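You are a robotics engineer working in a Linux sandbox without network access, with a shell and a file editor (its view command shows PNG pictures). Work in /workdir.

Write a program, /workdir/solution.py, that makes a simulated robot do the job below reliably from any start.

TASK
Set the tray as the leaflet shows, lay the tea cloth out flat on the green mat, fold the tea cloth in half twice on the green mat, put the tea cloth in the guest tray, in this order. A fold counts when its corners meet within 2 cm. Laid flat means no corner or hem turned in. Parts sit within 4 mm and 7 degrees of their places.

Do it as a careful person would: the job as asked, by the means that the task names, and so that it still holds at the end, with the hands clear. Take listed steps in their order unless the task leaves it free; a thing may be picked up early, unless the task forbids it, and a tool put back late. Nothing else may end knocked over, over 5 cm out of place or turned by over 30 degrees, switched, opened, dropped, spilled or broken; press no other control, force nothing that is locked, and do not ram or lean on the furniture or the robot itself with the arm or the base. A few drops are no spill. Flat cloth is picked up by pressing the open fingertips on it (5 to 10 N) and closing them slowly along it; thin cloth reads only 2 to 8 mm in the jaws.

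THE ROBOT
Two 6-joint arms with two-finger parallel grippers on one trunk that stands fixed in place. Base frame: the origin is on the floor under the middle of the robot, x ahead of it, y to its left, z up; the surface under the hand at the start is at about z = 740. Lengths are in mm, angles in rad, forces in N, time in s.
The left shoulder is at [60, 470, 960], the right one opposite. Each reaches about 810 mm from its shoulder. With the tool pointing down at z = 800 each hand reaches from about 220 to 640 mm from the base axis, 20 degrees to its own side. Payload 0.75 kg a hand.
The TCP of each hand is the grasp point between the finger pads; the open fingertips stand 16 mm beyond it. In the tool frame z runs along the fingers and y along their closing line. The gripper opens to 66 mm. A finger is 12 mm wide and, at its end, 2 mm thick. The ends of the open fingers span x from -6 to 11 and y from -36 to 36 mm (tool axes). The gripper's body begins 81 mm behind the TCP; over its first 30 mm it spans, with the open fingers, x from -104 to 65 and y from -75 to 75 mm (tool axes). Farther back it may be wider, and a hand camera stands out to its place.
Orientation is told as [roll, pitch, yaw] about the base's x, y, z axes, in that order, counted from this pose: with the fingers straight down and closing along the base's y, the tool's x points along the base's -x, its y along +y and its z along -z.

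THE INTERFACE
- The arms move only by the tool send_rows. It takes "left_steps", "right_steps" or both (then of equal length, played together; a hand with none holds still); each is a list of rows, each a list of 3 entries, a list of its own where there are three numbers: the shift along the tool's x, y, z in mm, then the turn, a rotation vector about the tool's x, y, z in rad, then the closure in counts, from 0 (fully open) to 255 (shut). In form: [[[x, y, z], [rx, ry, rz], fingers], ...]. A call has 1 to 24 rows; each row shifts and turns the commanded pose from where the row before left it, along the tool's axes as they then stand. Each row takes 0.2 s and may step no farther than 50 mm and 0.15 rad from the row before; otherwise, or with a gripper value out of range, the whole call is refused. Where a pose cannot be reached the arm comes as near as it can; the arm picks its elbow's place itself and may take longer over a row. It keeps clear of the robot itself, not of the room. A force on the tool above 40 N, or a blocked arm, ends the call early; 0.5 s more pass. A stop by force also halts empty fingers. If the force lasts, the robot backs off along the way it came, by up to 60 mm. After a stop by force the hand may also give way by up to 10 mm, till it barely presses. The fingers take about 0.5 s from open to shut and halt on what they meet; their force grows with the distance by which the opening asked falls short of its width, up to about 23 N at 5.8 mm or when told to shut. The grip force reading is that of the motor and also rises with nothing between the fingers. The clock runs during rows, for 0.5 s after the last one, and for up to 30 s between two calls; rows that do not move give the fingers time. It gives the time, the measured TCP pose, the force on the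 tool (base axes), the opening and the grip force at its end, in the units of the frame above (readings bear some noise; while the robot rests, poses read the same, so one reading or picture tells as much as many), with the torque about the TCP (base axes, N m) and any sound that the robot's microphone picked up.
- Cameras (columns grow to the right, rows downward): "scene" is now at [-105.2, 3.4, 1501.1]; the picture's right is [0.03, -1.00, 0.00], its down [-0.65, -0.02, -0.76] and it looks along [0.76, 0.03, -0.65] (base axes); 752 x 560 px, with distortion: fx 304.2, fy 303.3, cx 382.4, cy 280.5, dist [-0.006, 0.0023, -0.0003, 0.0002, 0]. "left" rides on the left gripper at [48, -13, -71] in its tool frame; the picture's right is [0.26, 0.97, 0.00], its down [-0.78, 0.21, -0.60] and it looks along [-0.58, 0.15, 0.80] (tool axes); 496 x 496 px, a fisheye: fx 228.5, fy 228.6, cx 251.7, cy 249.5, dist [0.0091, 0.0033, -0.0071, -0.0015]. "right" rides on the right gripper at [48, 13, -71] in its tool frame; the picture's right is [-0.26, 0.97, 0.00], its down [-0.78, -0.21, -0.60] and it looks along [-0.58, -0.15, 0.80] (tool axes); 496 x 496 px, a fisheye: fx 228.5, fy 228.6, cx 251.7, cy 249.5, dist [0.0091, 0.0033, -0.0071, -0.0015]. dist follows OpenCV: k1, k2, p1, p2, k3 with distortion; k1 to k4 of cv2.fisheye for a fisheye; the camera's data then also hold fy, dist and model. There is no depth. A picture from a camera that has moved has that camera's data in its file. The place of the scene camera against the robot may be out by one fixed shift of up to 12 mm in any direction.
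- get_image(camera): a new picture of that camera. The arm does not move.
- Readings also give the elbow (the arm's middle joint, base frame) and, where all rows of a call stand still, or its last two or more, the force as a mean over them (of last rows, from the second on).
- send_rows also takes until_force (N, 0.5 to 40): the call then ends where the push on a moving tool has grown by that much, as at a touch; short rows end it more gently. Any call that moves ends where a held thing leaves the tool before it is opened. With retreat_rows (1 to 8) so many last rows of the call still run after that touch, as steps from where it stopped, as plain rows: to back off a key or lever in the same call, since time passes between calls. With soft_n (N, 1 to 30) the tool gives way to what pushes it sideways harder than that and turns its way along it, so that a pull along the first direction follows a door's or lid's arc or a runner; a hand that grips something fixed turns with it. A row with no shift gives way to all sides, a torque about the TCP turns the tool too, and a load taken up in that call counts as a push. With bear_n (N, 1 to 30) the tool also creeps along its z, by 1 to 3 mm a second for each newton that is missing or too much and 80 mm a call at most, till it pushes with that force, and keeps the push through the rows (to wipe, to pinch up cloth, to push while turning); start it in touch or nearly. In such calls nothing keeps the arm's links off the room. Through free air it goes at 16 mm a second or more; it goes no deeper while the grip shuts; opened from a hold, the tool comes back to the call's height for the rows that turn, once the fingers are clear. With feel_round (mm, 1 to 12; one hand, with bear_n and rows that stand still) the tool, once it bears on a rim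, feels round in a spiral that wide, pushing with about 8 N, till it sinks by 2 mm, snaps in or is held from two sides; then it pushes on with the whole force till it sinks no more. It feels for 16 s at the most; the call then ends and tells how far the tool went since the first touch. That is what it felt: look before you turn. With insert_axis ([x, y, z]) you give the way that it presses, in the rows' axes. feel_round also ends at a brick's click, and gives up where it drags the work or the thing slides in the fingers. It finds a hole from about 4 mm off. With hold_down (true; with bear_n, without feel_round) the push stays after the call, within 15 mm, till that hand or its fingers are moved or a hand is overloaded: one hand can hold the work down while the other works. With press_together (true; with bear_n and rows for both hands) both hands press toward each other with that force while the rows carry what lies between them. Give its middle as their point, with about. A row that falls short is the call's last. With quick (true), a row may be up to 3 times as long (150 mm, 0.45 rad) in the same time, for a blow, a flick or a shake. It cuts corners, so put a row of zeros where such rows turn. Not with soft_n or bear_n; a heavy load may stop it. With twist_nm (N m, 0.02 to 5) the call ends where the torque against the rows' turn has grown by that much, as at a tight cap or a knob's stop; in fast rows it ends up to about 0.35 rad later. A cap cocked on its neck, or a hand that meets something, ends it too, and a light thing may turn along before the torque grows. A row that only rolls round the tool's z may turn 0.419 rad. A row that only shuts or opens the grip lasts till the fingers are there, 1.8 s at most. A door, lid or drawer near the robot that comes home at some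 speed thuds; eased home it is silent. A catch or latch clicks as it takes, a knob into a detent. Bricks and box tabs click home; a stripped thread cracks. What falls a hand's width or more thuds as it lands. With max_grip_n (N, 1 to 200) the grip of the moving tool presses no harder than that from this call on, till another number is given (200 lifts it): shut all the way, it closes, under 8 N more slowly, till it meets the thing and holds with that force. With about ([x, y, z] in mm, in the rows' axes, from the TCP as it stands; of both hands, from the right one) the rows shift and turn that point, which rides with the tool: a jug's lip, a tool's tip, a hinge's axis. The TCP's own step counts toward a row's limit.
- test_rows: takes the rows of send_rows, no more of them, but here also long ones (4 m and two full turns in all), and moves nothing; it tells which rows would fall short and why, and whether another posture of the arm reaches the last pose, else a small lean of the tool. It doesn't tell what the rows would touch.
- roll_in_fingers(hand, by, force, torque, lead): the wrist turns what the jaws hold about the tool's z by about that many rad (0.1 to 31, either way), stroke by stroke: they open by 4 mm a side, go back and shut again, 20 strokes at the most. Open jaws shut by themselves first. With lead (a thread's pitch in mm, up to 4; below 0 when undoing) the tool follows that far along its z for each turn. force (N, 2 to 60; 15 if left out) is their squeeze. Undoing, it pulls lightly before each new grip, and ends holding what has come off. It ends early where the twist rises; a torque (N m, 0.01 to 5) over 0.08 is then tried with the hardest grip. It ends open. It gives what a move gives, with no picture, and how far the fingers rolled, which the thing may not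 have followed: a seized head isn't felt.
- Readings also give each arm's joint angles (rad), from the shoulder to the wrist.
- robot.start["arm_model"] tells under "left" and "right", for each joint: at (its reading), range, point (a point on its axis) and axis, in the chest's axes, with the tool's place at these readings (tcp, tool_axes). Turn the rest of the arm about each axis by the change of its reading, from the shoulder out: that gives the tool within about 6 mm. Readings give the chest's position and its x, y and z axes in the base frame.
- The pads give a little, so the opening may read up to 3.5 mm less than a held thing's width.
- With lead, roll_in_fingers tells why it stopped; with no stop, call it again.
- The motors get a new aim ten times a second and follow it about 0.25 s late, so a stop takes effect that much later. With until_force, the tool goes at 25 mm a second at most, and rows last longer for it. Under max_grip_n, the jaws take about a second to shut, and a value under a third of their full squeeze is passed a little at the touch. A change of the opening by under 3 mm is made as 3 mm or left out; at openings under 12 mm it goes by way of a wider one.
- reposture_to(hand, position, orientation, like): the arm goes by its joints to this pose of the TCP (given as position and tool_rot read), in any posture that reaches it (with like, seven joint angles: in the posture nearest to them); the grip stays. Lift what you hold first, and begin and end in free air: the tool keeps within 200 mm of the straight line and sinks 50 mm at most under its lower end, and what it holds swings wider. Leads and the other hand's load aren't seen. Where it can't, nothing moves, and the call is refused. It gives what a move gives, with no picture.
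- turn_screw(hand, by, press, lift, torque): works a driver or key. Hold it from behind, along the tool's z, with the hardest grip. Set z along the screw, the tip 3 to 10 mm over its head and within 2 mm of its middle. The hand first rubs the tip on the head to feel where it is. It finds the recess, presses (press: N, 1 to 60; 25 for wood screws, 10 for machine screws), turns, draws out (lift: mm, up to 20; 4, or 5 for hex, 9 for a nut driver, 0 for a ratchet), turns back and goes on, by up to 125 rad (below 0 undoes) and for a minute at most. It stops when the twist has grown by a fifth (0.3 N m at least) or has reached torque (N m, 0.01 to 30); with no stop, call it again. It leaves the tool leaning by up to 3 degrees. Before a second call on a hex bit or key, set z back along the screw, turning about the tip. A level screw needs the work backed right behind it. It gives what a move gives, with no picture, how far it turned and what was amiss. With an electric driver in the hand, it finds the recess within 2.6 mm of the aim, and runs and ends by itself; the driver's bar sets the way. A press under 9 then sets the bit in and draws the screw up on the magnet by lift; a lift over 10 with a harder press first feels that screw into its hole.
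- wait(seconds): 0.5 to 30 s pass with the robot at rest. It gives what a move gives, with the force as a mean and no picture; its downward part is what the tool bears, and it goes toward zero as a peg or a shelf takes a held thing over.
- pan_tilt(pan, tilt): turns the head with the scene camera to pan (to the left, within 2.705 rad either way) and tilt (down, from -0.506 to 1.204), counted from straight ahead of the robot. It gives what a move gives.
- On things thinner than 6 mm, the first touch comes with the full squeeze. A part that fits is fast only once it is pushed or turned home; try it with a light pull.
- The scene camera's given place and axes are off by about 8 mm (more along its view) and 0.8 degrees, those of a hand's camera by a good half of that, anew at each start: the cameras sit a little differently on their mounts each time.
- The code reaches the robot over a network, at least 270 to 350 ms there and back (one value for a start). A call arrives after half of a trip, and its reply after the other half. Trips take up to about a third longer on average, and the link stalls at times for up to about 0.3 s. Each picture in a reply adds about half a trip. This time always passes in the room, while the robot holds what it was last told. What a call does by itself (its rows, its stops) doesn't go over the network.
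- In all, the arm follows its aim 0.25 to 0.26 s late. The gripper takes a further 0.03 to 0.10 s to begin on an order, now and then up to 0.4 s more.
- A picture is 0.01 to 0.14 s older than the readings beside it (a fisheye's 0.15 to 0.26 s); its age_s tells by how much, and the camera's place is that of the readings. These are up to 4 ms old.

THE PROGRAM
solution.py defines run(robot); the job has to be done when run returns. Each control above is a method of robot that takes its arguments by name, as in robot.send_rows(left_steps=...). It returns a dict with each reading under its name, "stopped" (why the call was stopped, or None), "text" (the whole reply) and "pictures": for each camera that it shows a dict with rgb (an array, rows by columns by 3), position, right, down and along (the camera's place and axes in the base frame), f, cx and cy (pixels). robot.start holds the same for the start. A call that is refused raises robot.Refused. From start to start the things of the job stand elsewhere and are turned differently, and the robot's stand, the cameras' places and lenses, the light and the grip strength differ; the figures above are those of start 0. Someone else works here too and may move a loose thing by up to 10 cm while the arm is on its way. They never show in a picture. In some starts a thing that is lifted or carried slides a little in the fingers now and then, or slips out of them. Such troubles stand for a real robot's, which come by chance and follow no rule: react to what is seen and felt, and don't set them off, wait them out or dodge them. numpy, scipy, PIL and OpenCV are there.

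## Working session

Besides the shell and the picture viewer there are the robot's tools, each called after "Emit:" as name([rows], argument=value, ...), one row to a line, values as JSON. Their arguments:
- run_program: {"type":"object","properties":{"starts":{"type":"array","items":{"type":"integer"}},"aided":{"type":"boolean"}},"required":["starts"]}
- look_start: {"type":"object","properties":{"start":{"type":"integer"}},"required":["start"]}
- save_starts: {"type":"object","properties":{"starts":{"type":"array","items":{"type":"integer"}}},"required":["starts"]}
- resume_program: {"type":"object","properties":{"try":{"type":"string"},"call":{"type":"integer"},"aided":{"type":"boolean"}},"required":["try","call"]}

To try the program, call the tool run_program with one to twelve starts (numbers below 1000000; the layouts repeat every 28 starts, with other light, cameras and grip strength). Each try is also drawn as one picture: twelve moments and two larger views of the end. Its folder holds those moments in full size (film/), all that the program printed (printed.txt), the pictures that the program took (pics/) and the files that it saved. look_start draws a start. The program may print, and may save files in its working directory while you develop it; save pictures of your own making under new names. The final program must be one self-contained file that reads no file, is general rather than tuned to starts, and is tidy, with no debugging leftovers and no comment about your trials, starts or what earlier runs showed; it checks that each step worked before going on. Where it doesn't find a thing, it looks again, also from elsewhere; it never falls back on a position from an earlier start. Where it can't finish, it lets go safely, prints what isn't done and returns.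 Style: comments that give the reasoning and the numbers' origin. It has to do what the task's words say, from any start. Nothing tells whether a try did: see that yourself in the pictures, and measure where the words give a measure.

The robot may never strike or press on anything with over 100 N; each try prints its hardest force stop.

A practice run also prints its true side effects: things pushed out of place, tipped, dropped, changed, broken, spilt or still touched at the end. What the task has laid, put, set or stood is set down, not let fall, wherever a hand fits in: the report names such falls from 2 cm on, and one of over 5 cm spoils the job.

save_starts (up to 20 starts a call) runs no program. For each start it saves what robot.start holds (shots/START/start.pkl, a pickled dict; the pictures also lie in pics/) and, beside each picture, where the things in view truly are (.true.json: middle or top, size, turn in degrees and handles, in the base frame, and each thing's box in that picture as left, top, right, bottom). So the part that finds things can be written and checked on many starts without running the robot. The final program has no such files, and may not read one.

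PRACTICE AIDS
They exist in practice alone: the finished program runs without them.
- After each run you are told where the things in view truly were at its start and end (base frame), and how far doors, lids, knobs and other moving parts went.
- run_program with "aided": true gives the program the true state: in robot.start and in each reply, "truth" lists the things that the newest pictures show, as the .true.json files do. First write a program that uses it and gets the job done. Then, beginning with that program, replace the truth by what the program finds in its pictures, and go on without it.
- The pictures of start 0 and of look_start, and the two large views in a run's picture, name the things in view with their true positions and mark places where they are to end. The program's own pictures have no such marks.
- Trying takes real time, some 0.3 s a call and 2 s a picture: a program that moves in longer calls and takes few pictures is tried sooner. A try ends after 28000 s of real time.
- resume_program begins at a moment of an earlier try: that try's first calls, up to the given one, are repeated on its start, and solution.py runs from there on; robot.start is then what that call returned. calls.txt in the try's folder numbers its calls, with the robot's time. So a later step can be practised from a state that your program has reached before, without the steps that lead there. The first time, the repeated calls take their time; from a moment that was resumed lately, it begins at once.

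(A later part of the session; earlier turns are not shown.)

```bash
cd /workdir; cat src/82_spreading.py src/70_seeing_cloth.py
```

```text
class Spreading(ClothHands):
    """Gets the cloth out of its basket and flat on the mat. Each round looks at how it lies
    and does the one thing that helps most."""

    def spread(self, held=()):
        """Returns the flat cloth's outline. held are spots at which it was last held."""
        tried, strokes, lack = [], 0, np.inf
        for _ in range(36):
            shape = self.survey()
            corners = shape.square()
            try:
                if corners:
                    before, lack = lack, self.lack_of(shape, corners)
                    # Strokes take out ripples. If they no longer help, only ripples may be left.
                    strokes += 1 if lack < 0.8 * before else 2
                    if lack > 1 and strokes < 10 and self.smooth(shape, corners):
                        continue
                    if lack < 1.6:
                        return shape
                strokes, lack = 0, np.inf
                on_basket = (self.room.beside("basket", shape.outline) < 8).mean()
                pair = None if on_basket > 0.3 else self.best_pair(shape, tried, held, hems_only=on_basket > 0.03)
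                if pair:
                    held = self.hang_and_lay(*pair)
                elif on_basket > 0.85:
                    self.out_of_basket(shape, tried)
                else:
                    self.draw_out(shape, tried, on_basket > 0.03)
            except Trouble as trouble:
                self.recover(trouble)
        raise Trouble("the tea cloth would not lie flat")

    def recover(self, trouble):
        """After a slip or a stop: set down what is still held, and free the hands."""
        print("trying again:", trouble)
        poses = {hand: self.arms.pose(hand) for hand in HANDS if self.arms.holds(hand)}
        if len(poses) == 2 or any(point[2] > TABLE + 60 for point, _ in poses.values()):
            with suppress(Trouble):
                self.set_down(poses)
        with suppress(Trouble):
            self.let_go(HANDS)

    def set_down(self, poses):
        """Lower what the hands hold as far as there is room, drawing it toward the mat's middle."""
        middle = np.mean([point for point, _ in poses.values()], 0)
        aside = np.array([self.mat[0] - 60, np.mean(self.free_width())]) - middle[:2]
        for height in np.arange(TABLE + 14, middle[2], 15.0):
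            for share in (1.0, 0.5, 0.0):
                low = {hand: self.arms.swung(hand, at(point[:2] + share * aside, height),
                                             tool_axes(yaw_of(axes), CORNER_TILT), most=0.8)
                       for hand, (point, axes) in poses.items()}
                if all(self.fits(hand, pose, 32.0) for hand, pose in low.items()):
                    with suppress(Crowded):
                        return self.arms.move(low, 14)

    @staticmethod
    def repeats(tried, points):
        """How often these spots have been tried already."""
        return sum(np.shape(old) == np.shape(points) and norm(old - points).max() < 20 for old in tried)

    # ---- onto the mat

    def out_of_basket(self, shape, tried):
        """Draw the cloth onto the mat by the smoother of its two corners on that side."""
        hand = "left"
        over = self.arms.reaching(hand, at(shape.place[:2], BASKET_FLOOR + 5))
        shape = over and self.close_up({hand: over}, 190.0, 340.0)[hand]
        if shape is None:
            raise Trouble("the tea cloth was not found in its basket")
        options = []
        box = rectangle(shape.place, shape.size)
        for corner, before, after in zip(box, np.roll(box, 1, 0), np.roll(box, -1, 0)):
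            inward = unit(unit(before - corner) + unit(after - corner))
            spot = corner + 57 * inward
            # Blue hardly tells the stripes from the ground, so its changes are the shadows of folds.
            patch = corner + 45 * inward + np.mgrid[-12:13:2, -12:13:2].reshape(2, -1).T
            rough = np.log(shape.view.colours(at(patch, shape.z))[:, 2] + 5).std()
            # Facing outward, the hand can tilt toward the mat later.
            pose = at(spot, BASKET_FLOOR), tool_axes(bearing(-inward))
            if self.arms.reaches(hand, pose):
                options.append((rough + (inward[1] < 0) + 2 * self.repeats(tried, spot), pose, inward))
        if not options:
            raise Trouble("the basket is out of reach")
        _, pose, inward = min(options, key=lambda option: option[0])
        tried.append(pose[0][:2])
        if self.pinch({hand: pose}, WIDE_GRIP - 4, lift=45.0):
            raise Trouble("the tea cloth could not be pinched in its basket")
        self.drag(hand, self.mat[:2] + [-20, -20], inward)

    def drag(self, hand, goal, inward):
        """Draw a held corner to goal, or as far as the hand reaches, with the cloth trailing."""
        point, axes = self.arms.pose(hand)
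        way = goal - point[:2]
        axes = tool_axes(yaw_of(axes) + np.clip(wrap(bearing(-way) - bearing(inward)), -1.2, 1.2))
        for share in np.arange(1, 0.1, -0.05):
            end = point[:2] + share * way
            path = [self.arms.swung(hand, at(xy, z), axes)
                    for xy, z in ((end - 0.3 * share * way, max(point[2], TABLE + 15)), (end, TABLE + 12))]
            if all(path) and self.touching(hand, end, yaw_of(axes), 50.0):
                self.arms.move({hand: path}, 12)
                return self.unpinch([hand], 50.0)
        raise Trouble("there is no room to draw the tea cloth out")

    def draw_out(self, shape, tried, from_basket):
        """Draw the cloth by one corner: away from the basket, or else toward the mat's far or near side."""
        options = []
        for corner in shape.corners:
            if from_basket:
                goal = self.mat[:2] + [40, -165]
            else:
                goal = np.array([self.mat[0] + 150 * np.sign(self.mat[0] - shape.place[0]), np.mean(self.free_width())])
            for hand in HANDS:
                for pose in self.corner_poses(hand, shape, corner)[:1]:
                    behind = (shape.place[:2] - corner.tip) @ unit(goal - shape.place[:2])
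                    cost = behind + 40 * corner.angle + 0.3 * norm(goal - SHOULDER[hand][:2])
                    options.append((cost + 100 * self.repeats(tried, corner.tip), hand, corner, pose, goal))
        if not options:
            raise Trouble("no corner of the tea cloth is within reach")
        _, hand, corner, pose, goal = min(options, key=lambda option: option[0])
        tried.append(corner.tip)
        self.pinch_corners({hand: corner}, {hand: pose})
        self.drag(hand, goal, corner.inward)

    # ---- opening it by its own weight

    def best_pair(self, shape, tried, held, hems_only):
        """The two corners most likely to be the ends of one hem, by hand; the pinches there;
        whether the cloth then trails away from the robot; and whether a hem was seen."""
        options = []
        for first in shape.corners:
            for second in shape.corners:
                line = first.tip - second.tip
                # Going counter-clockwise from first to second, the bulk of the cloth lies to the left.
                if norm(line) < 140 or (shape.outline.mean(0) - first.tip) @ left_of(line) > 0:
                    continue
                hem = shape.hem(first, second)
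                # The weights are log odds, fitted to pictures of crumpled cloth with known corners.
                merit = sum(0.8 * abs(c.striped) + 1.6 * (c.angle < 1.75) - 0.7 * (c.angle > 2) for c in (first, second))
                merit += 0.7 * hem - max(norm(line) - CLOTH, 0) / 20 - max(CLOTH - 10 - norm(line), 0) / 100
                merit -= max(Shape.STEP * len(shape.edge(first, second)) - CLOTH - 20, 0) / 17
                # Weight opens only the folds that run across the hang, so the next hem is another.
                merit -= 2.5 * all(any(norm(c.tip - spot) < 75 for spot in held) for c in (first, second))
                merit -= 1.5 * self.repeats(tried, np.array([first.tip, second.tip]))
                for away in (True, False):
                    across = unit(line)[1] * (1 if away else -1)
                    if across > -0.3 and (hem or not hems_only):
                        options.append((merit + 0.5 * away + 0.2 * across, first, second, away, hem))
        for _, first, second, away, hem in sorted(options, key=lambda option: -option[0])[:12]:
            corners = dict(zip(HANDS, (first, second) if away else (second, first)))
            lefts, rights = (self.corner_poses(hand, shape, corners[hand]) for hand in HANDS)
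            for i, j in sorted(np.ndindex(len(lefts), len(rights)), key=sum):
                poses = {"left": lefts[i], "right": rights[j]}
                if hands_apart([lefts[i], rights[j]]) > 15 \
                        and self.hanging_route(Pair(self.arms, self.room, poses, upright=True), away, hem):
                    tried.append(np.array([first.tip, second.tip]))
                    return corners, poses, away, hem
        return None

    def hanging_route(self, pair, away, hem, squared=1.0):
        """The stations up into the air and those down onto the mat, or None if out of reach.
        squared is the share of the turn that would bring the hem in line with the mat. The cloth is laid the way round that it was picked up; otherwise the held hem tucks in."""
        low, high = self.free_width()
        y = np.clip(0.0, *sorted([min(low + 185, (low + high) / 2), max(high - 185, (low + high) / 2)]))
        turned = squared * wrap(np.pi / 2 - pair.start[3])
        # The pinches sit 27 mm from the hem and gather 40 mm more; an unknown hold may hang longer.
        length = CLOTH - 67 if hem else CLOTH - 30
        middle, way = np.array([self.mat[0], y]), heading(pair.start[3] + turned - np.pi / 2) * (1 if away else -1)
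        end = pair.station(middle - 130 * way, TABLE + 12, turned)
        for ahead in np.arange(190.0, 90.0, -15.0):
            start = pair.station(middle + ahead * way, TABLE + length + 60, turned)
            up = rising(pair.start, np.r_[(start[:2] + end[:2]) / 2, start[2:]])
            down = np.r_[[start], laying(start, end, length)]
            clear = self.room.beside("leaflet", start[:2] + np.array([[0, -150], [0, 150]])).min() > 15
            if clear and pair.paths(np.r_[up, down]):
                return up, down
        return None

    def hang_and_lay(self, corners, poses, away, hem):
        """Lift the cloth by two corners, so that it falls open, and lay it down again. Returns where they lie."""
        insets = self.pinch_corners(corners, poses)
        pair = Pair(self.arms, self.room, {hand: self.arms.pose(hand) for hand in HANDS}, upright=True)
        route = next(filter(None, (self.hanging_route(pair, away, hem, squared) for squared in (1.0, 0.8, 0.6))), None)
        if route is None:
            raise Trouble("the tea cloth can't be lifted from where it is held")
        up, down = route
        pair.go(up, STEADY)
        # Each pinch has gathered the hem as far as its inner fingertip.
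        taut = CLOTH - (sum(insets.values()) + CORNER_GRIP) / np.sqrt(2) if hem else 340.0
        if taut > pair.start[4] + 5:
            pair.go([np.r_[up[-1, :4], taut]], 5, until_force=7.0)
            down[:, 4] = norm(self.arms.pose("left")[0] - self.arms.pose("right")[0])
        pair.go(down[:2], 14)
        self.arms.grip(HANDS, [0] * 4)      # the swinging dies away
        pair.go(down[2:], 12)
        spots = [self.arms.pose(hand)[0][:2] for hand in HANDS]
        self.unpinch(HANDS, 50.0)
        return spots

    # ---- smoothing

    def goal_of(self, tips):
        """The place nearest to the present one at which the whole square is on the mat."""
        place = square_place(tips)
        low, high = self.free_width()
        most = np.clip((high - low - CLOTH - 16) / CLOTH, 0.0, 0.12)
        yaw = self.mat[2] + np.clip(place[2] - self.mat[2], -most, most)
        half = CLOTH / 2 * (1 + abs(yaw - self.mat[2])) + 14
        room = max(MAT_SIZE[0] / 2 - half, 0), max((high - low) / 2 - half, 0)
        middle = np.array([self.mat[0], (low + high) / 2])
        return np.r_[middle + np.clip(place[:2] - middle, np.negative(room), room), yaw]

    def lack_of(self, shape, corners):
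        """Below 1 if the cloth lies flat on the mat. Flat, the outline measures 97 % of the
        square, and its tips come within 8 mm of the square's; a turned-in hem takes 7 % or more."""
        tips = np.array([corner.tip for corner in corners])
        askew = norm(tips - rectangle(square_place(tips), (CLOTH, CLOTH))).max()
        astray = norm(rectangle(square_place(tips), (CLOTH, CLOTH)) - rectangle(self.goal_of(tips), (CLOTH, CLOTH))).max()
        blunt = max(corner.blunt for corner in corners)
        return max(askew / 8, astray / 11, (0.975 - shape.area / CLOTH ** 2) / 0.025, (blunt - 4) / 5)

    def smooth(self, shape, corners):
        """Stroke two spots on the outline outward to where they belong. Returns whether that could be done."""
        tips = np.array([corner.tip for corner in corners])
        goal = self.goal_of(tips)
        shift = goal[:2] - tips.mean(0)
        outward = unit(rectangle(goal, (1, 1)) - goal[:2])
        ways = rectangle(goal, (CLOTH, CLOTH)) - tips
        # Cloth can be pulled but not pushed, and the soft joints give 4 mm.
        ways += outward * (4 + np.maximum(-(ways * outward).sum(1, keepdims=True), 0))
        starts = np.array([shape.inside(tip, -way, 20.0) for tip, way in zip(tips, outward)])
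        options = []
        for left, right in ((3, 1), (2, 0), (3, 0), (2, 1)):
            diagonal = abs(left - right) == 2
            merit = norm(ways[[left, right]]).sum() * (1 if diagonal else 0.7)
            options.append((merit, {"left": (starts[left], ways[left]), "right": (starts[right], ways[right])}))
        for across in heading(square_place(tips)[2] + np.array([0, np.pi / 2])):
            # A ripple that runs out at two sides draws them in; it is pulled out where that shows most.
            ends = min(shape.chords(across), key=lambda ends: norm(ends[1] - ends[0]))
            lack = CLOTH - 3 - norm(ends[1] - ends[0])
            pulls = [(end - 20 * s * across, s * (lack / 2 + 4) * across) for end, s in zip(ends, (-1, 1))]
            options += [(lack + 4, dict(zip(HANDS, order))) for order in (pulls[::-1], pulls)]
        if norm(shift) > 20:
            # It has to move as a whole: by the middle of the hem that goes ahead.
            middles = (tips + np.roll(tips, -1, 0)) / 2
            middle = middles[np.argmax(middles @ shift)]
            start = shape.inside(middle, unit(tips.mean(0) - middle), 20.0)
            options += [(3 * norm(shift) + SIDE[hand] * start[1] / 100, {hand: (start, 1.1 * shift)}) for hand in HANDS]
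        for _, strokes in sorted(options, key=lambda option: -option[0]):
            paths = {hand: self.stroking(hand, [start, start + way]) for hand, (start, way) in strokes.items()}
            if all(paths.values()):
                self.stroke(paths)
                return True
        return False


# -------------------------------------------------------- seeing the cloth

CLOTH = 300.0                       # the side of the square tea cloth
STRIPES = np.array([1, 3, 5]) / 6   # where its white stripes meet two of its hems


def cloth_mask(plan):
    """The blue parts and the stripes and sheen between them."""
    blue = opened(is_blue(plan.image), 3)
    beside = cv2.distanceTransform(np.uint8(~blue), cv2.DIST_L2, 3) < 7 / plan.scale
    return opened(closed(blue, int(11 / plan.scale) | 1) | (beside & is_pale(plan.image, -0.17)), 3)


class Corner:
    """A tip of an outline: where it is, its angle, and which way the cloth lies from it."""

    def __init__(self, outline, index):
        self.index, self.point = index, outline[index]
        arms = [outline[(index + s * np.arange(4, 17)) % len(outline)] for s in (-1, 1)]
        self.back, self.ahead = (unit(arm[-5:].mean(0) - arm[:5].mean(0)) for arm in arms)
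        self.angle = (bearing(self.back) - bearing(self.ahead)) % (2 * np.pi)
        self.inward = heading(bearing(self.ahead) + self.angle / 2)
        # Blur rounds a tip off, and a turned-in tip is missing altogether: the gap between
        # the outline and the point where its two edges would meet tells which.
        a, b = (arm.mean(0) for arm in arms)
        along = np.linalg.lstsq(np.stack([self.back, -self.ahead], 1), b - a, rcond=None)[0][0]
        self.tip = a + along * self.back
        self.blunt = norm(outline - self.tip).min()
        if self.blunt > 6:
            self.tip = self.point


class Shape:
    """The cloth's outline on a level plane, counter-clockwise in steps of 2 mm."""
    STEP = 2.0

    def __init__(self, view, outline, z):
        self.view, self.z = view, z
        if cv2.contourArea(np.float32(outline), oriented=True) < 0:
            outline = outline[::-1]
        outline = sum(np.roll(outline, k, 0) for k in range(-2, 3)) / 5
        ring = np.concatenate([outline, outline[:1]])
        run = np.r_[0, np.cumsum(norm(np.diff(ring, axis=0)))]
        self.outline = np.stack([np.interp(np.arange(0, run[-1], self.STEP), run, c) for c in ring.T], 1)
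        self.area = area(self.outline)
        self.place, self.size = box_of(self.outline)
        back, ahead = (np.roll(self.outline, k, 0) - self.outline for k in (11, -11))
        angle = (bearing(back) - bearing(ahead)) % (2 * np.pi)
        sharpest = angle <= np.min([np.roll(angle, k) for k in range(-10, 11)], 0)
        self.corners = [Corner(self.outline, i) for i in np.flatnonzero(sharpest & (angle < 2.45))]
        for corner in self.corners:
            self._judge(corner)

    @classmethod
    def seen(cls, view, centre, size, z=TABLE + 2, scale=1.0, least_area=6000):
        plan = Plan(view, centre, size, z, scale)
        found = plan.blobs(cloth_mask(plan), least_area)
        return cls(view, found[0], z) if found else None

    def depth(self, points):
        """How far inside the outline points lie; negative outside."""
        ring = np.float32(self.outline)
        points = np.asarray(points, float)
        found = [cv2.pointPolygonTest(ring, tuple(p), True) for p in points.reshape(-1, 2)]
        return np.reshape(found, points.shape[:-1])

    def edge(self, first, second):
        """The outline from one corner on to another."""
        count = (second.index - first.index) % len(self.outline)
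        return np.roll(self.outline, -first.index, 0)[:count + 1]

    def _stripes(self, corner, way):
        """How far from a corner white stripes meet the outline, going on (1) or back (-1)."""
        steps = np.arange(9, 50)
        rim = self.outline[(corner.index + way * steps) % len(self.outline)]
        along = unit(np.roll(self.outline, -4, 0) - np.roll(self.outline, 4, 0))
        inward = left_of(along[(corner.index + way * steps) % len(self.outline)])
        red = np.mean([self.view.colours(at(rim + depth * inward, self.z))[:, 0] for depth in (10, 13, 16)], 0)
        # A stripe gives back about three times the red of the blue ground; sheen up to 1.5 times.
        peaks = (red > 1.6 * np.percentile(red, 40)) & (red >= np.roll(red, 1)) & (red >= np.roll(red, -1))
        return norm(rim[peaks] - corner.tip)

    def _judge(self, corner):
        """At a real corner a stripe meets one of the two hems a sixth of the side away, and none
        meets the other. striped says which (1 ahead, -1 back); it is 0 at the end of a fold."""
        corner.striped = 0
        if 0.9 < corner.angle < 2.0:
            ahead, back = self._stripes(corner, 1), self._stripes(corner, -1)
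            for way, these, others in ((1, ahead, back), (-1, back, ahead)):
                if len(these) and (abs(these - STRIPES[0] * CLOTH) < 13).all() and not (others < 75).any():
                    corner.striped = way

    def hem(self, first, second):
        """Whether the outline from one corner to the next could be one whole hem."""
        length = self.STEP * (len(self.edge(first, second)) - 1)
        return 0.8 * CLOTH < length < 1.1 * CLOTH and norm(first.tip - second.tip) > 0.85 * length

    def nearest(self, point, within=np.inf):
        """The corner nearest to a point; None if there is none so near."""
        near = [corner for corner in self.corners if norm(corner.tip - point) < within]
        return min(near, key=lambda corner: norm(corner.tip - point), default=None)

    def outmost(self, way, point, within):
        """The outline's farthest point along `way` among those near point."""
        near = self.outline[norm(self.outline - point) < within]
        if not len(near):
            raise Trouble("the tea cloth is not where it should be")
        return near[np.argmax(near @ way)]

    def inside(self, point, way, depth):
        """The spot on the line through point along `way` where it has entered the cloth by depth."""
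        line = point + np.arange(-40.0, 60.0)[:, None] * way
        return line[np.argmax(self.depth(line) > 0)] + depth * way

    def chords(self, across):
        """Cuts through the outline along `across`, clear of its two sides: their ends, (n, 2, 2)."""
        s, t = self.outline @ across, self.outline @ left_of(across)
        stations = np.linspace(t.min() + 30, t.max() - 30, 12)
        ends = np.array([[s[near].min(), s[near].max()] for near in abs(t - stations[:, None]) < self.STEP])
        return ends[..., None] * across + stations[:, None, None] * left_of(across)

    def halving(self, across, insets):
        """The two ends, right one first, of the line that halves the cloth along about `across`,
        so far inside the outline. It is square to the two edges that it crosses."""
        middles = self.chords(left_of(across)).mean(1)
        across = unit(middles[:6].mean(0) - middles[6:].mean(0))
        middle = np.median(self.chords(across).mean(1) @ across)
        edges = self.chords(left_of(across))[4:8].mean(0)
        edges += (middle - edges @ across)[:, None] * across
        return edges + np.array([[insets[0]], [-insets[1]]]) * left_of(across)

    def square(self):
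        """The four corners, counter-clockwise from the near right, if the cloth lies open with
        no more than ripples in it; else None."""
        corners = [self.nearest(point, 60) for point in rectangle(self.place, self.size)]
        if all(corners) and self.area > 0.75 * CLOTH ** 2 and all(
                first.angle < 2.0 and self.hem(first, second) for first, second in zip(corners, corners[1:] + corners)):
            return corners
        return None


def square_place(tips):
    """The place (x, y, yaw) of the square that fits four tips best."""
    centre, model = tips.mean(0), rectangle(np.zeros(3), (1, 1))
    return np.r_[centre, np.arctan2((left_of(model) * (tips - centre)).sum(), (model * (tips - centre)).sum())]
```

```bash
cd /workdir; cat src/40_arms.py src/50_room.py
```

```text
# ------------------------------------------------------------------ motion
# A joint comes to rest short of its aim by its friction, and the shoulder and elbow sag.
# Both were read off joint angles against commands and are added to the aim beforehand.

FRICTION = np.array([2.3, 12.5, 7.0, 2.5, 3.0, 2.5]) * 1e-3     # rad
TAKE_UP = np.array([2.0, 2.0, 5.0, 4.0, 4.0, 4.0]) * 1e-3       # travel over which it is added
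STIFFNESS = 2.0                         # N per mm that the aim lies below a surface
FULL_OPEN = 66.0
FAST, STEADY, SLOW = 34.0, 20.0, 8.0    # mm a row
TRUNK_FRONT, TRUNK_SIDE = 183.0, 330.0  # the robot keeps its wrists out of this space
TURN_ARM = 300.0                        # a turn of 1 rad counts as so many mm of path


def sag(hand, q):
    elbow, wrist = (norm((p - SHOULDER[hand])[:2]) for p in forward(hand, q)[2:])
    return np.array([0, 2.3e-5 * (elbow + 1.4 * wrist), 2.7e-5 * (wrist - elbow), 0, 0, 0])


def between(a, b, share):
    """The pose that share of the way from pose a to pose b."""
    return a[0] + share * (b[0] - a[0]), a[1] @ turn(share * turn_of(a[1].T @ b[1]))


class Arms:
    """Both arms in the calibrated frame. A pose is (fingertips' middle, tool axes)."""

    def __init__(self, robot):
        self.robot = robot
        self.calibration = Calibration(np.zeros(3), np.zeros(3))
        self.q, self.opening, self.force = {}, {}, {}
        self._read(robot.start)
        self.aim = {hand: self.q[hand] - sag(hand, self.q[hand]) for hand in HANDS}
        self.closure = {hand: 0 for hand in HANDS}

    def _read(self, reply):
        self.reply = reply
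        for hand in HANDS:
            axes = Rotation.from_euler("xyz", reply[hand + "_tool_rot"]).as_matrix() @ tool_axes(0.0)
            q = inverse(hand, np.array(reply[hand + "_position"], float), axes)
            read = np.array(reply[hand + "_joint angles"])[[0, 1, 3, 4, 5, 6]] * JOINT_SIGN[hand]
            self.q[hand] = q if q is not None and abs(q - read).max() < 0.02 else read
            self.opening[hand] = reply[hand + "_grip_width"]
            self.force[hand] = np.array(reply.get(hand + "_mean force", reply[hand + "_contact_force"]))

    def pose(self, hand, q=None):
        position, axes = self.calibration.tool(hand, self.q[hand] if q is None else q)
        return position + axes @ TIP, axes

    def joints(self, hand, pose):
        return self.calibration.joints(hand, pose[0] - pose[1] @ TIP, pose[1])

    def look(self, camera):
        view = View(camera, self.robot.get_image(camera=camera)["pictures"][camera])
        view.opening = self.opening.get(camera)
        view.image *= self.calibration.gain.get(camera, 1)
        return self.calibration.place(view)

    def _send(self, aims, **options):
        """Play joint aims, one a row and hand. Returns whether a force that was asked for stopped it."""
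        count = len(next(iter(aims.values())))
        size, first = int(np.ceil(count / np.ceil(count / 24))), 0
        held = {hand: self.opening[hand] for hand in aims if self.holds(hand) and aims[hand][-1][1] == 255}
        while first < count:
            chunks = {hand: series[first:first + size] for hand, series in aims.items()}
            try:
                reply = self.robot.send_rows(**{hand + "_steps": self._rows(hand, chunks[hand]) for hand in aims}, **options)
            except self.robot.Refused as refusal:
                raise Trouble("a move was refused: %s" % refusal) from None
            self._read(reply)
            for hand in aims:
                self.aim[hand], self.closure[hand] = chunks[hand][-1]
            stopped = reply["stopped"]
            if stopped:
                for hand in aims:       # a stop sets the command to the measured pose
                    self.aim[hand] = self.q[hand].copy()
                if "as was asked" in stopped:
                    return True
                # Cloth that only brushes a pad counts as a thing that got lost, too.
                if "left the tool" not in stopped or any(self.opening[hand] < max(0.6, width - 12) for hand, width in held.items()):
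                    raise Trouble("a move was " + stopped.split(";")[0])
                first += max(int(re.search(r"row (\d+)", stopped)[1]) - 2, 1)
                continue
            short = re.findall(r"short by ([\d.]+) mm", reply["text"])
            if short:
                for hand in aims:       # the command now lies where the arm got to
                    self.aim[hand] = self.q[hand] - sag(hand, self.q[hand])
                if max(map(float, short)) > 12:
                    raise Trouble("an arm fell short of its aim")
            first += size
        return False

    def _rows(self, hand, aims):
        poses = [forward(hand, aim)[:2] for aim in [self.aim[hand]] + [aim for aim, _ in aims]]
        return [[((b[0] - a[0]) @ a[1]).round(3).tolist(), turn_of(a[1].T @ b[1]).round(5).tolist(), int(closure)]
                for a, b, (_, closure) in zip(poses, poses[1:], aims)]

    def holds(self, hand):
        return self.closure[hand] == 255 and self.opening[hand] > 0.6

    def _track(self, hand, poses, lengths, shares):
        """Joint angles at those shares of a chain of straight lines from the present pose."""
        chain = [self.pose(hand)] + poses
        ends = np.r_[0, np.cumsum(lengths)]
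        track = []
        for s in shares * ends[-1]:
            i = min(np.searchsorted(ends, s, "right"), len(poses)) - 1
            track.append(self.joints(hand, between(chain[i], chain[i + 1], (s - ends[i]) / lengths[i])))
        if track[-1] is None:
            raise Trouble("the %s hand can't reach %s" % (hand, poses[-1][0].round()))
        # Where the line leaves the arm's range, the joints go straight across the gap.
        track = [self.q[hand]] + track
        known = [i for i, q in enumerate(track) if q is not None]
        return np.array([np.interp(np.arange(1, len(track)), known, [track[i][j] for i in known])
                         for j in range(6)]).T

    def _lengths(self, hand, poses):
        chain = [self.pose(hand)] + poses
        return [max(norm(b[0] - a[0]), TURN_ARM * norm(turn_of(a[1].T @ b[1])), 1e-3)
                for a, b in zip(chain, chain[1:])]

    def move(self, paths, speed=FAST, opening=None, free=True, **options):
        """Move hands through poses: paths is {hand: pose or list of poses}. Paths with equally
        many poses keep step. opening is one width, or two between which it changes on the way.
        free says that the hands end clear of everything."""
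        paths = {hand: path if isinstance(path, list) else [path] for hand, path in paths.items()}
        lengths = {hand: self._lengths(hand, path) for hand, path in paths.items()}
        if len({len(path) for path in paths.values()}) == 1:
            lengths = dict.fromkeys(paths, np.max(list(lengths.values()), 0))
        length = max(sum(legs) for legs in lengths.values())
        count = int(np.ceil(length / speed))
        for _ in range(9):
            # Ease in and out, so that nothing swings and the joints end on their friction's edge.
            pace = np.ones(count)
            if length > 8:
                pace = np.r_[0.5, pace[1:], 0.55, 0.25]
            shares = np.cumsum(pace) / pace.sum()
            tracks = {hand: self._track(hand, path, lengths[hand], shares) for hand, path in paths.items()}
            aims, leans = {}, {}
            for hand, track in tracks.items():
                closures = [self.closure[hand] if opening is None else
                            self.counts(np.interp(share, (0, 1), np.broadcast_to(opening, 2))) for share in shares]
                before = self.q[hand]
                lean = np.clip((self.aim[hand] + sag(hand, before) - before) / FRICTION, -1, 1)
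                aims[hand], sure = [], np.zeros(6)
                for q, closure in zip(track, closures):
                    lean = np.clip(lean + (q - before) / TAKE_UP, -1, 1)
                    sure = np.where((q - before) * lean >= 0, sure + abs(q - before), 0)
                    aims[hand].append((q - sag(hand, q) + lean * FRICTION, closure))
                    before = q
                leans[hand] = lean, sure > 2 * TAKE_UP
            if all(norm(shift) < 49 and norm(twist) < 0.147 for hand in aims for shift, twist, _ in self._rows(hand, aims[hand])):
                break
            count += 1 + count // 4
        else:
            raise Trouble("a wrist would have to spin round on the way")
        gaps = [hands_apart([self.pose(hand, tracks[hand][i] if hand in tracks else None) for hand in HANDS])
                for i in range(len(shares))]
        if min(gaps) < min(-4.0, gaps[0] - 1):      # the model is some 15 mm too fat
            raise Crowded()
        stopped = self._send(aims, **options)
        if free and not stopped:
            # What a joint still lacks is a steady error of the aim; later moves make up for it.
            for hand, (lean, moved) in leans.items():
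                resting = self.q[hand] - sag(hand, self.q[hand]) + lean * FRICTION
                self.aim[hand] = np.where(moved, resting, self.aim[hand])
        return stopped

    def centre(self, targets, offset=np.zeros(3), within=0.7):
        """Bring the fingertips, or a point at that offset from them in the tool's axes, over
        {hand: (x, y)}. Only the arm's foot and the wrist turn: they have little friction."""
        def spot(hand, q):
            position, axes = self.calibration.tool(hand, q)
            return (position + axes @ (TIP + offset))[:2]

        for _ in range(4):
            aims = {}
            for hand, target in targets.items():
                here = spot(hand, self.q[hand])
                if norm(target[:2] - here) > within:
                    joints = np.eye(6)[[0, 4]]
                    levers = np.array([spot(hand, self.q[hand] + 1e-3 * j) - here for j in joints]) / 1e-3
                    change = np.linalg.solve(levers.T, target[:2] - here) @ joints
                    aims[hand] = [(self.aim[hand] + np.clip(1.1 * change, -0.03, 0.03), self.closure[hand])]
            if not aims:
                break
            self._send(aims)

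    @staticmethod
    def counts(opening):
        return int(round(255 * (1 - np.clip(opening / FULL_OPEN, 0, 1))))

    def grip(self, hands, openings, **options):
        """Rows that stand still and take the fingers through these openings (mm)."""
        self._send({hand: [(self.aim[hand], self.counts(w)) for w in openings] for hand in hands}, **options)

    def glide(self, hands, openings):
        """The same at an even 0.2 s a row: a slight roll to and fro keeps rows from waiting."""
        roll = np.array([0, 0, 0, 0, 0, 0.002])
        aims = {hand: self.aim[hand] for hand in hands}
        self._send({hand: [(aims[hand] + i % 2 * roll, self.counts(w)) for i, w in enumerate(openings)] for hand in hands})

    def press(self, hands, force):
        """With the fingertips on something, shift their aim until they push with about that force.
        Returns how far each aim was raised."""
        raised = dict.fromkeys(hands, 0.0)
        for _ in range(5):
            aims = {}
            for hand in hands:
                step = np.clip((self.force[hand][2] - force) / STIFFNESS, -4, 3)
                position, axes = forward(hand, self.aim[hand])[:2]
                aim = inverse(hand, position + step * UP, axes)
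                if abs(step) > 1.2 and aim is not None:
                    aims[hand] = [(aim, self.closure[hand])]
                    raised[hand] += step
            if not aims:
                break
            self._send(aims)
        return raised

    def reaches(self, hand, pose):
        """Whether the pose leaves every joint room for corrections."""
        q = self.joints(hand, pose)
        if q is None or (q < JOINT_LOW + 0.09).any() or (q > JOINT_HIGH - 0.06).any():
            return False
        wrist = forward(hand, q)[3]
        return wrist[0] > TRUNK_FRONT or abs(wrist[1]) > TRUNK_SIDE

    def swung(self, hand, point, axes, least=0.0, most=1.3):
        """A pose at point: these axes with the fingers swung away from the shoulder (close by,
        toward it) just as far as the reach needs. None if there is none."""
        outward = bearing(point - SHOULDER[hand])
        for tilt in sorted(np.arange(least - 0.6, most + 1e-6, 0.03), key=lambda tilt: abs(tilt - least)):
            pose = np.array(point, float), turn(tilt * np.array([np.sin(outward), -np.cos(outward), 0])) @ axes
            if self.reaches(hand, pose):
                return pose
        return None

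    def reaching(self, hand, point, yaw=None, least=0.0, most=1.0):
        """The same from upright fingers."""
        yaw = bearing(point - SHOULDER[hand]) if yaw is None else yaw
        return self.swung(hand, point, tool_axes(yaw), least, most)

    def shift(self, hands, ways, speed):
        """Move hands through the offsets ways(tool axes) from where they are, as far as they reach."""
        paths = {}
        for hand in hands:
            point, axes = self.pose(hand)
            path = [self.swung(hand, point + way, axes) for way in ways(axes)]
            if any(path):
                paths[hand] = [pose for pose in path if pose]
        if paths:
            self.move(paths, speed)

    def parked(self, hand):
        """Beside the table's middle, where the hand hides nothing from the scene camera."""
        return np.array([290.0, 640.0 * SIDE[hand], 985.0]), tool_axes(0.0)

    def park(self, hands=HANDS):
        paths = {}
        for hand in hands:
            position, axes = self.pose(hand)
            # Up first: at 900 the fingertips clear all that stands on the table.
            rise = self.swung(hand, at(position, 900.0), axes) if position[2] < 880 else None
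            paths[hand] = ([rise] if rise else []) + [self.parked(hand)]
        # Hands that are in each other's way go one by one; where rising would meet, straight out.
        for order in ([hands], [hands[:1], hands[1:]], [hands[1:], hands[:1]]):
            for first in (0, -1):
                try:
                    for group in filter(None, order):
                        self.move({hand: paths[hand][first:] for hand in group})
                    return
                except Crowded:
                    pass
        raise Crowded()


def calibrate(arms):
    """Find mat and tray, and fit the errors of arms and cameras."""
    arms.park()
    for pan, tilt in ((0.0, 0.85), (0.0, 0.7), (0.25, 0.95), (-0.25, 0.95)):
        arms.robot.pan_tilt(pan=pan, tilt=tilt)
        arms.robot.wait(seconds=0.5)
        scene = arms.look("scene")
        mat, tray = find_mat_and_tray(scene)
        if mat is not None and tray is not None:
            break
    else:
        raise Trouble("the green mat or the guest tray was not found")
    calibration = arms.calibration = Calibration(mat, tray)
    views = {"scene": [scene], "left": [], "right": []}
    # Each hand looks at the edges from places and turns that move every joint. Entries:
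    # x from the mat's middle, y from it toward the hand's side, height, yaw inward, tilt.
    near_mat = [(-160, 40, 980, 0.2, 0.0), (-60, 20, 900, 0.9, 0.4), (-150, 0, 890, -0.1, 0.0)]
    aside = [(-130, 290, 960, 0.5, 0.0), (0, 270, 900, 0.8, 0.0), (-140, 250, 900, 0.0, 0.35)]
    for first in HANDS:
        for stations in zip(near_mat, aside):
            poses = {}
            for hand in HANDS:
                x, y, z, yaw, tilt = stations[hand != first]
                point = at(mat[:2] + [x, y * SIDE[hand]], z)
                point[0] = np.clip(point[0], 280, 430)      # short of the leaflet
                poses[hand] = arms.reaching(hand, point, -yaw * SIDE[hand], tilt)
            arms.move({hand: pose for hand, pose in poses.items() if pose})
            arms.grip(HANDS, [FULL_OPEN])
            for hand in HANDS:
                views[hand].append(arms.look(hand))
    for series in views.values():
        calibration.balance(series)
        for view in series:
            calibration.add(view, ["mat", "tray"] + ["fingers"] * (view.name in HANDS))
    fitted = calibration.solve()
    for hand in HANDS:
        if fitted.get((hand, "mat"), 0) < 200 or fitted.get((hand, "fingers"), 0) < 100:
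            raise Trouble("the %s hand's camera could not be calibrated" % hand)
    return fitted



# --------------------------------------------------------------- obstacles

BASKET_SIZE = np.array([180.0, 200.0])
BASKET_TOP = TABLE + 30.0
BASKET_FLOOR = TABLE + 5.0
LEAFLET_TOP = TABLE + 270.0
SPARE = {"basket": 7.0}     # known from the scene camera alone, and light enough to be swept away


# The gripper as boxes in its tool frame, from its silhouettes: the fingers' rails, the block
# on its stalk, the camera, the motor with the wrist.
HAND_BOXES = np.array([[[-38, -77, -112], [30, 77, -64]], [[-116, -30, -138], [-30, 30, -94]],
                       [[28, -28, -112], [66, 28, -55]], [[-42, -42, -235], [46, 42, -110]]]) - TIP
HAND_BODY = np.concatenate([np.stack(np.meshgrid(*(np.linspace(a, b, 2 + int((b - a) / 24)) for a, b in box.T)), -1)
                           .reshape(-1, 3) for box in HAND_BOXES])


def hand_points(opening):
    """Points all over a hand in its tool axes, counted from the fingertips' middle. A finger
    widens from 12 x 2 mm at its end to about 44 x 42 mm at the body."""
    fingers = [[x - TIP[0], s * (opening / 2 + y), -back] for back in (0, 8, 16, 26, 38, 52, 68, 84)
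               for x in (max(-1.5 - 0.38 * back, -22), 3.5, min(8.5 + 0.2 * back, 22))
               for y in (0, 2 + back / 2) for s in (-1, 1)]
    return np.concatenate([HAND_BODY, fingers])


def hands_apart(poses):
    """The gap between the two grippers at these poses."""
    if norm(poses[0][0] - poses[1][0]) > 450:
        return 100.0
    gaps = []
    for (position, axes), (other, other_axes) in (poses, poses[::-1]):
        points = ((position + hand_points(50.0) @ axes.T - other) @ other_axes)[:, None]
        beyond = np.maximum(HAND_BOXES[:, 0] - points, points - HAND_BOXES[:, 1])
        gaps.append((norm(np.maximum(beyond, 0)) + np.minimum(beyond.max(-1), 0)).min())
    return min(*gaps, 100.0)


class Room:
    """What stands on the table, each thing as an upright box with rounded corners."""

    def __init__(self):
        self.things = {}
        self.put("deck", (-130, 0, 0), (600, 1600), 845.0)     # the robot's own, as the hand cameras show it

    def put(self, name, place, size, top, rounding=0.0):
        self.things[name] = np.array(place, float), np.array(size) / 2 - rounding, top, rounding

    def beside(self, name, points):
        """How far points lie outside a thing, seen from above."""
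        if name not in self.things:
            return np.full(np.shape(points)[:-1], np.inf)
        place, half, _, rounding = self.things[name]
        beyond = abs(local(place, points)) - half
        return norm(np.maximum(beyond, 0)) + np.minimum(beyond.max(-1), 0) - rounding

    def distance(self, points, skip=()):
        """The least gap between any of the points and any thing."""
        return min((np.maximum(self.beside(name, points) - SPARE.get(name, 0), points[..., 2] - thing[2]).min()
                    for name, thing in self.things.items() if name not in skip), default=np.inf)

    def clearance(self, pose, opening, skip=()):
        """The gap that a hand leaves to the things, and its body to the table."""
        points = pose[0] + hand_points(opening) @ pose[1].T
        return min(self.distance(points, skip), points[:len(HAND_BODY), 2].min() - TABLE)

    def lift(self, points, skip=()):
        """How far points have to rise to pass 10 mm over all that lies within 12 mm of them."""
        return max(np.where(self.beside(name, points) < 12 + SPARE.get(name, 0), thing[2] + 10 - points[:, 2], 0).max()
                   for name, thing in self.things.items() if name not in skip)

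    def find_basket(self, scene, tray):
        """By its size. Cloth in it hides stretches of the rim, so it is also tried with the cloth."""
        plan = Plan(scene, (480, 100), (560, 1100), BASKET_TOP - 5, 2.0)
        elsewhere = (abs(local(tray, plan.grid)) < TRAY_SIZE / 2 + 30).all(-1) | (self.beside("leaflet", plan.grid) < 0)
        bamboo = opened(is_bamboo(plan.image) & ~elsewhere, 2)
        for mask in (bamboo, closed(bamboo | cloth_mask(plan), 3)):
            for outline in plan.blobs(mask, 1500):
                place, size = box_of(outline)
                within = (abs(local(place, plan.grid)) < size / 2).all(-1)
                if (abs(np.sort(size) - BASKET_SIZE) < 22).all() and bamboo[within].mean() > 0.05:
                    self.put("basket", place, np.maximum(size, BASKET_SIZE[np.argsort(size)]), BASKET_TOP, 25.0)
                    return

    def find_leaflet(self, scene, mat):
        """The leaflet leans back from its foot, which is the near border of the big pale patch."""
        plan = Plan(scene, mat[:2] + [290, 0], (320, 900), TABLE, 2.0)
        for outline in plan.blobs(opened(is_pale(plan.image), 3), 15000)[:1]:
            ys = np.unique(outline[:, 1])
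            xs = np.array([outline[outline[:, 1] == y, 0].min() for y in ys])
            half = len(ys) // 2
            slope = np.median((xs[half:2 * half] - xs[:half]) / (ys[half:2 * half] - ys[:half]))
            foot = np.median(xs - slope * ys)
            ends = np.percentile(ys[abs(xs - slope * ys - foot) < 12], [0, 100])
            place = np.array([foot + slope * ends.mean(), ends.mean(), -np.arctan(slope)])
            self.put("leaflet", np.r_[world(place, [90, 0]), place[2]], (180, np.ptp(ends) + 10), LEAFLET_TOP)
```

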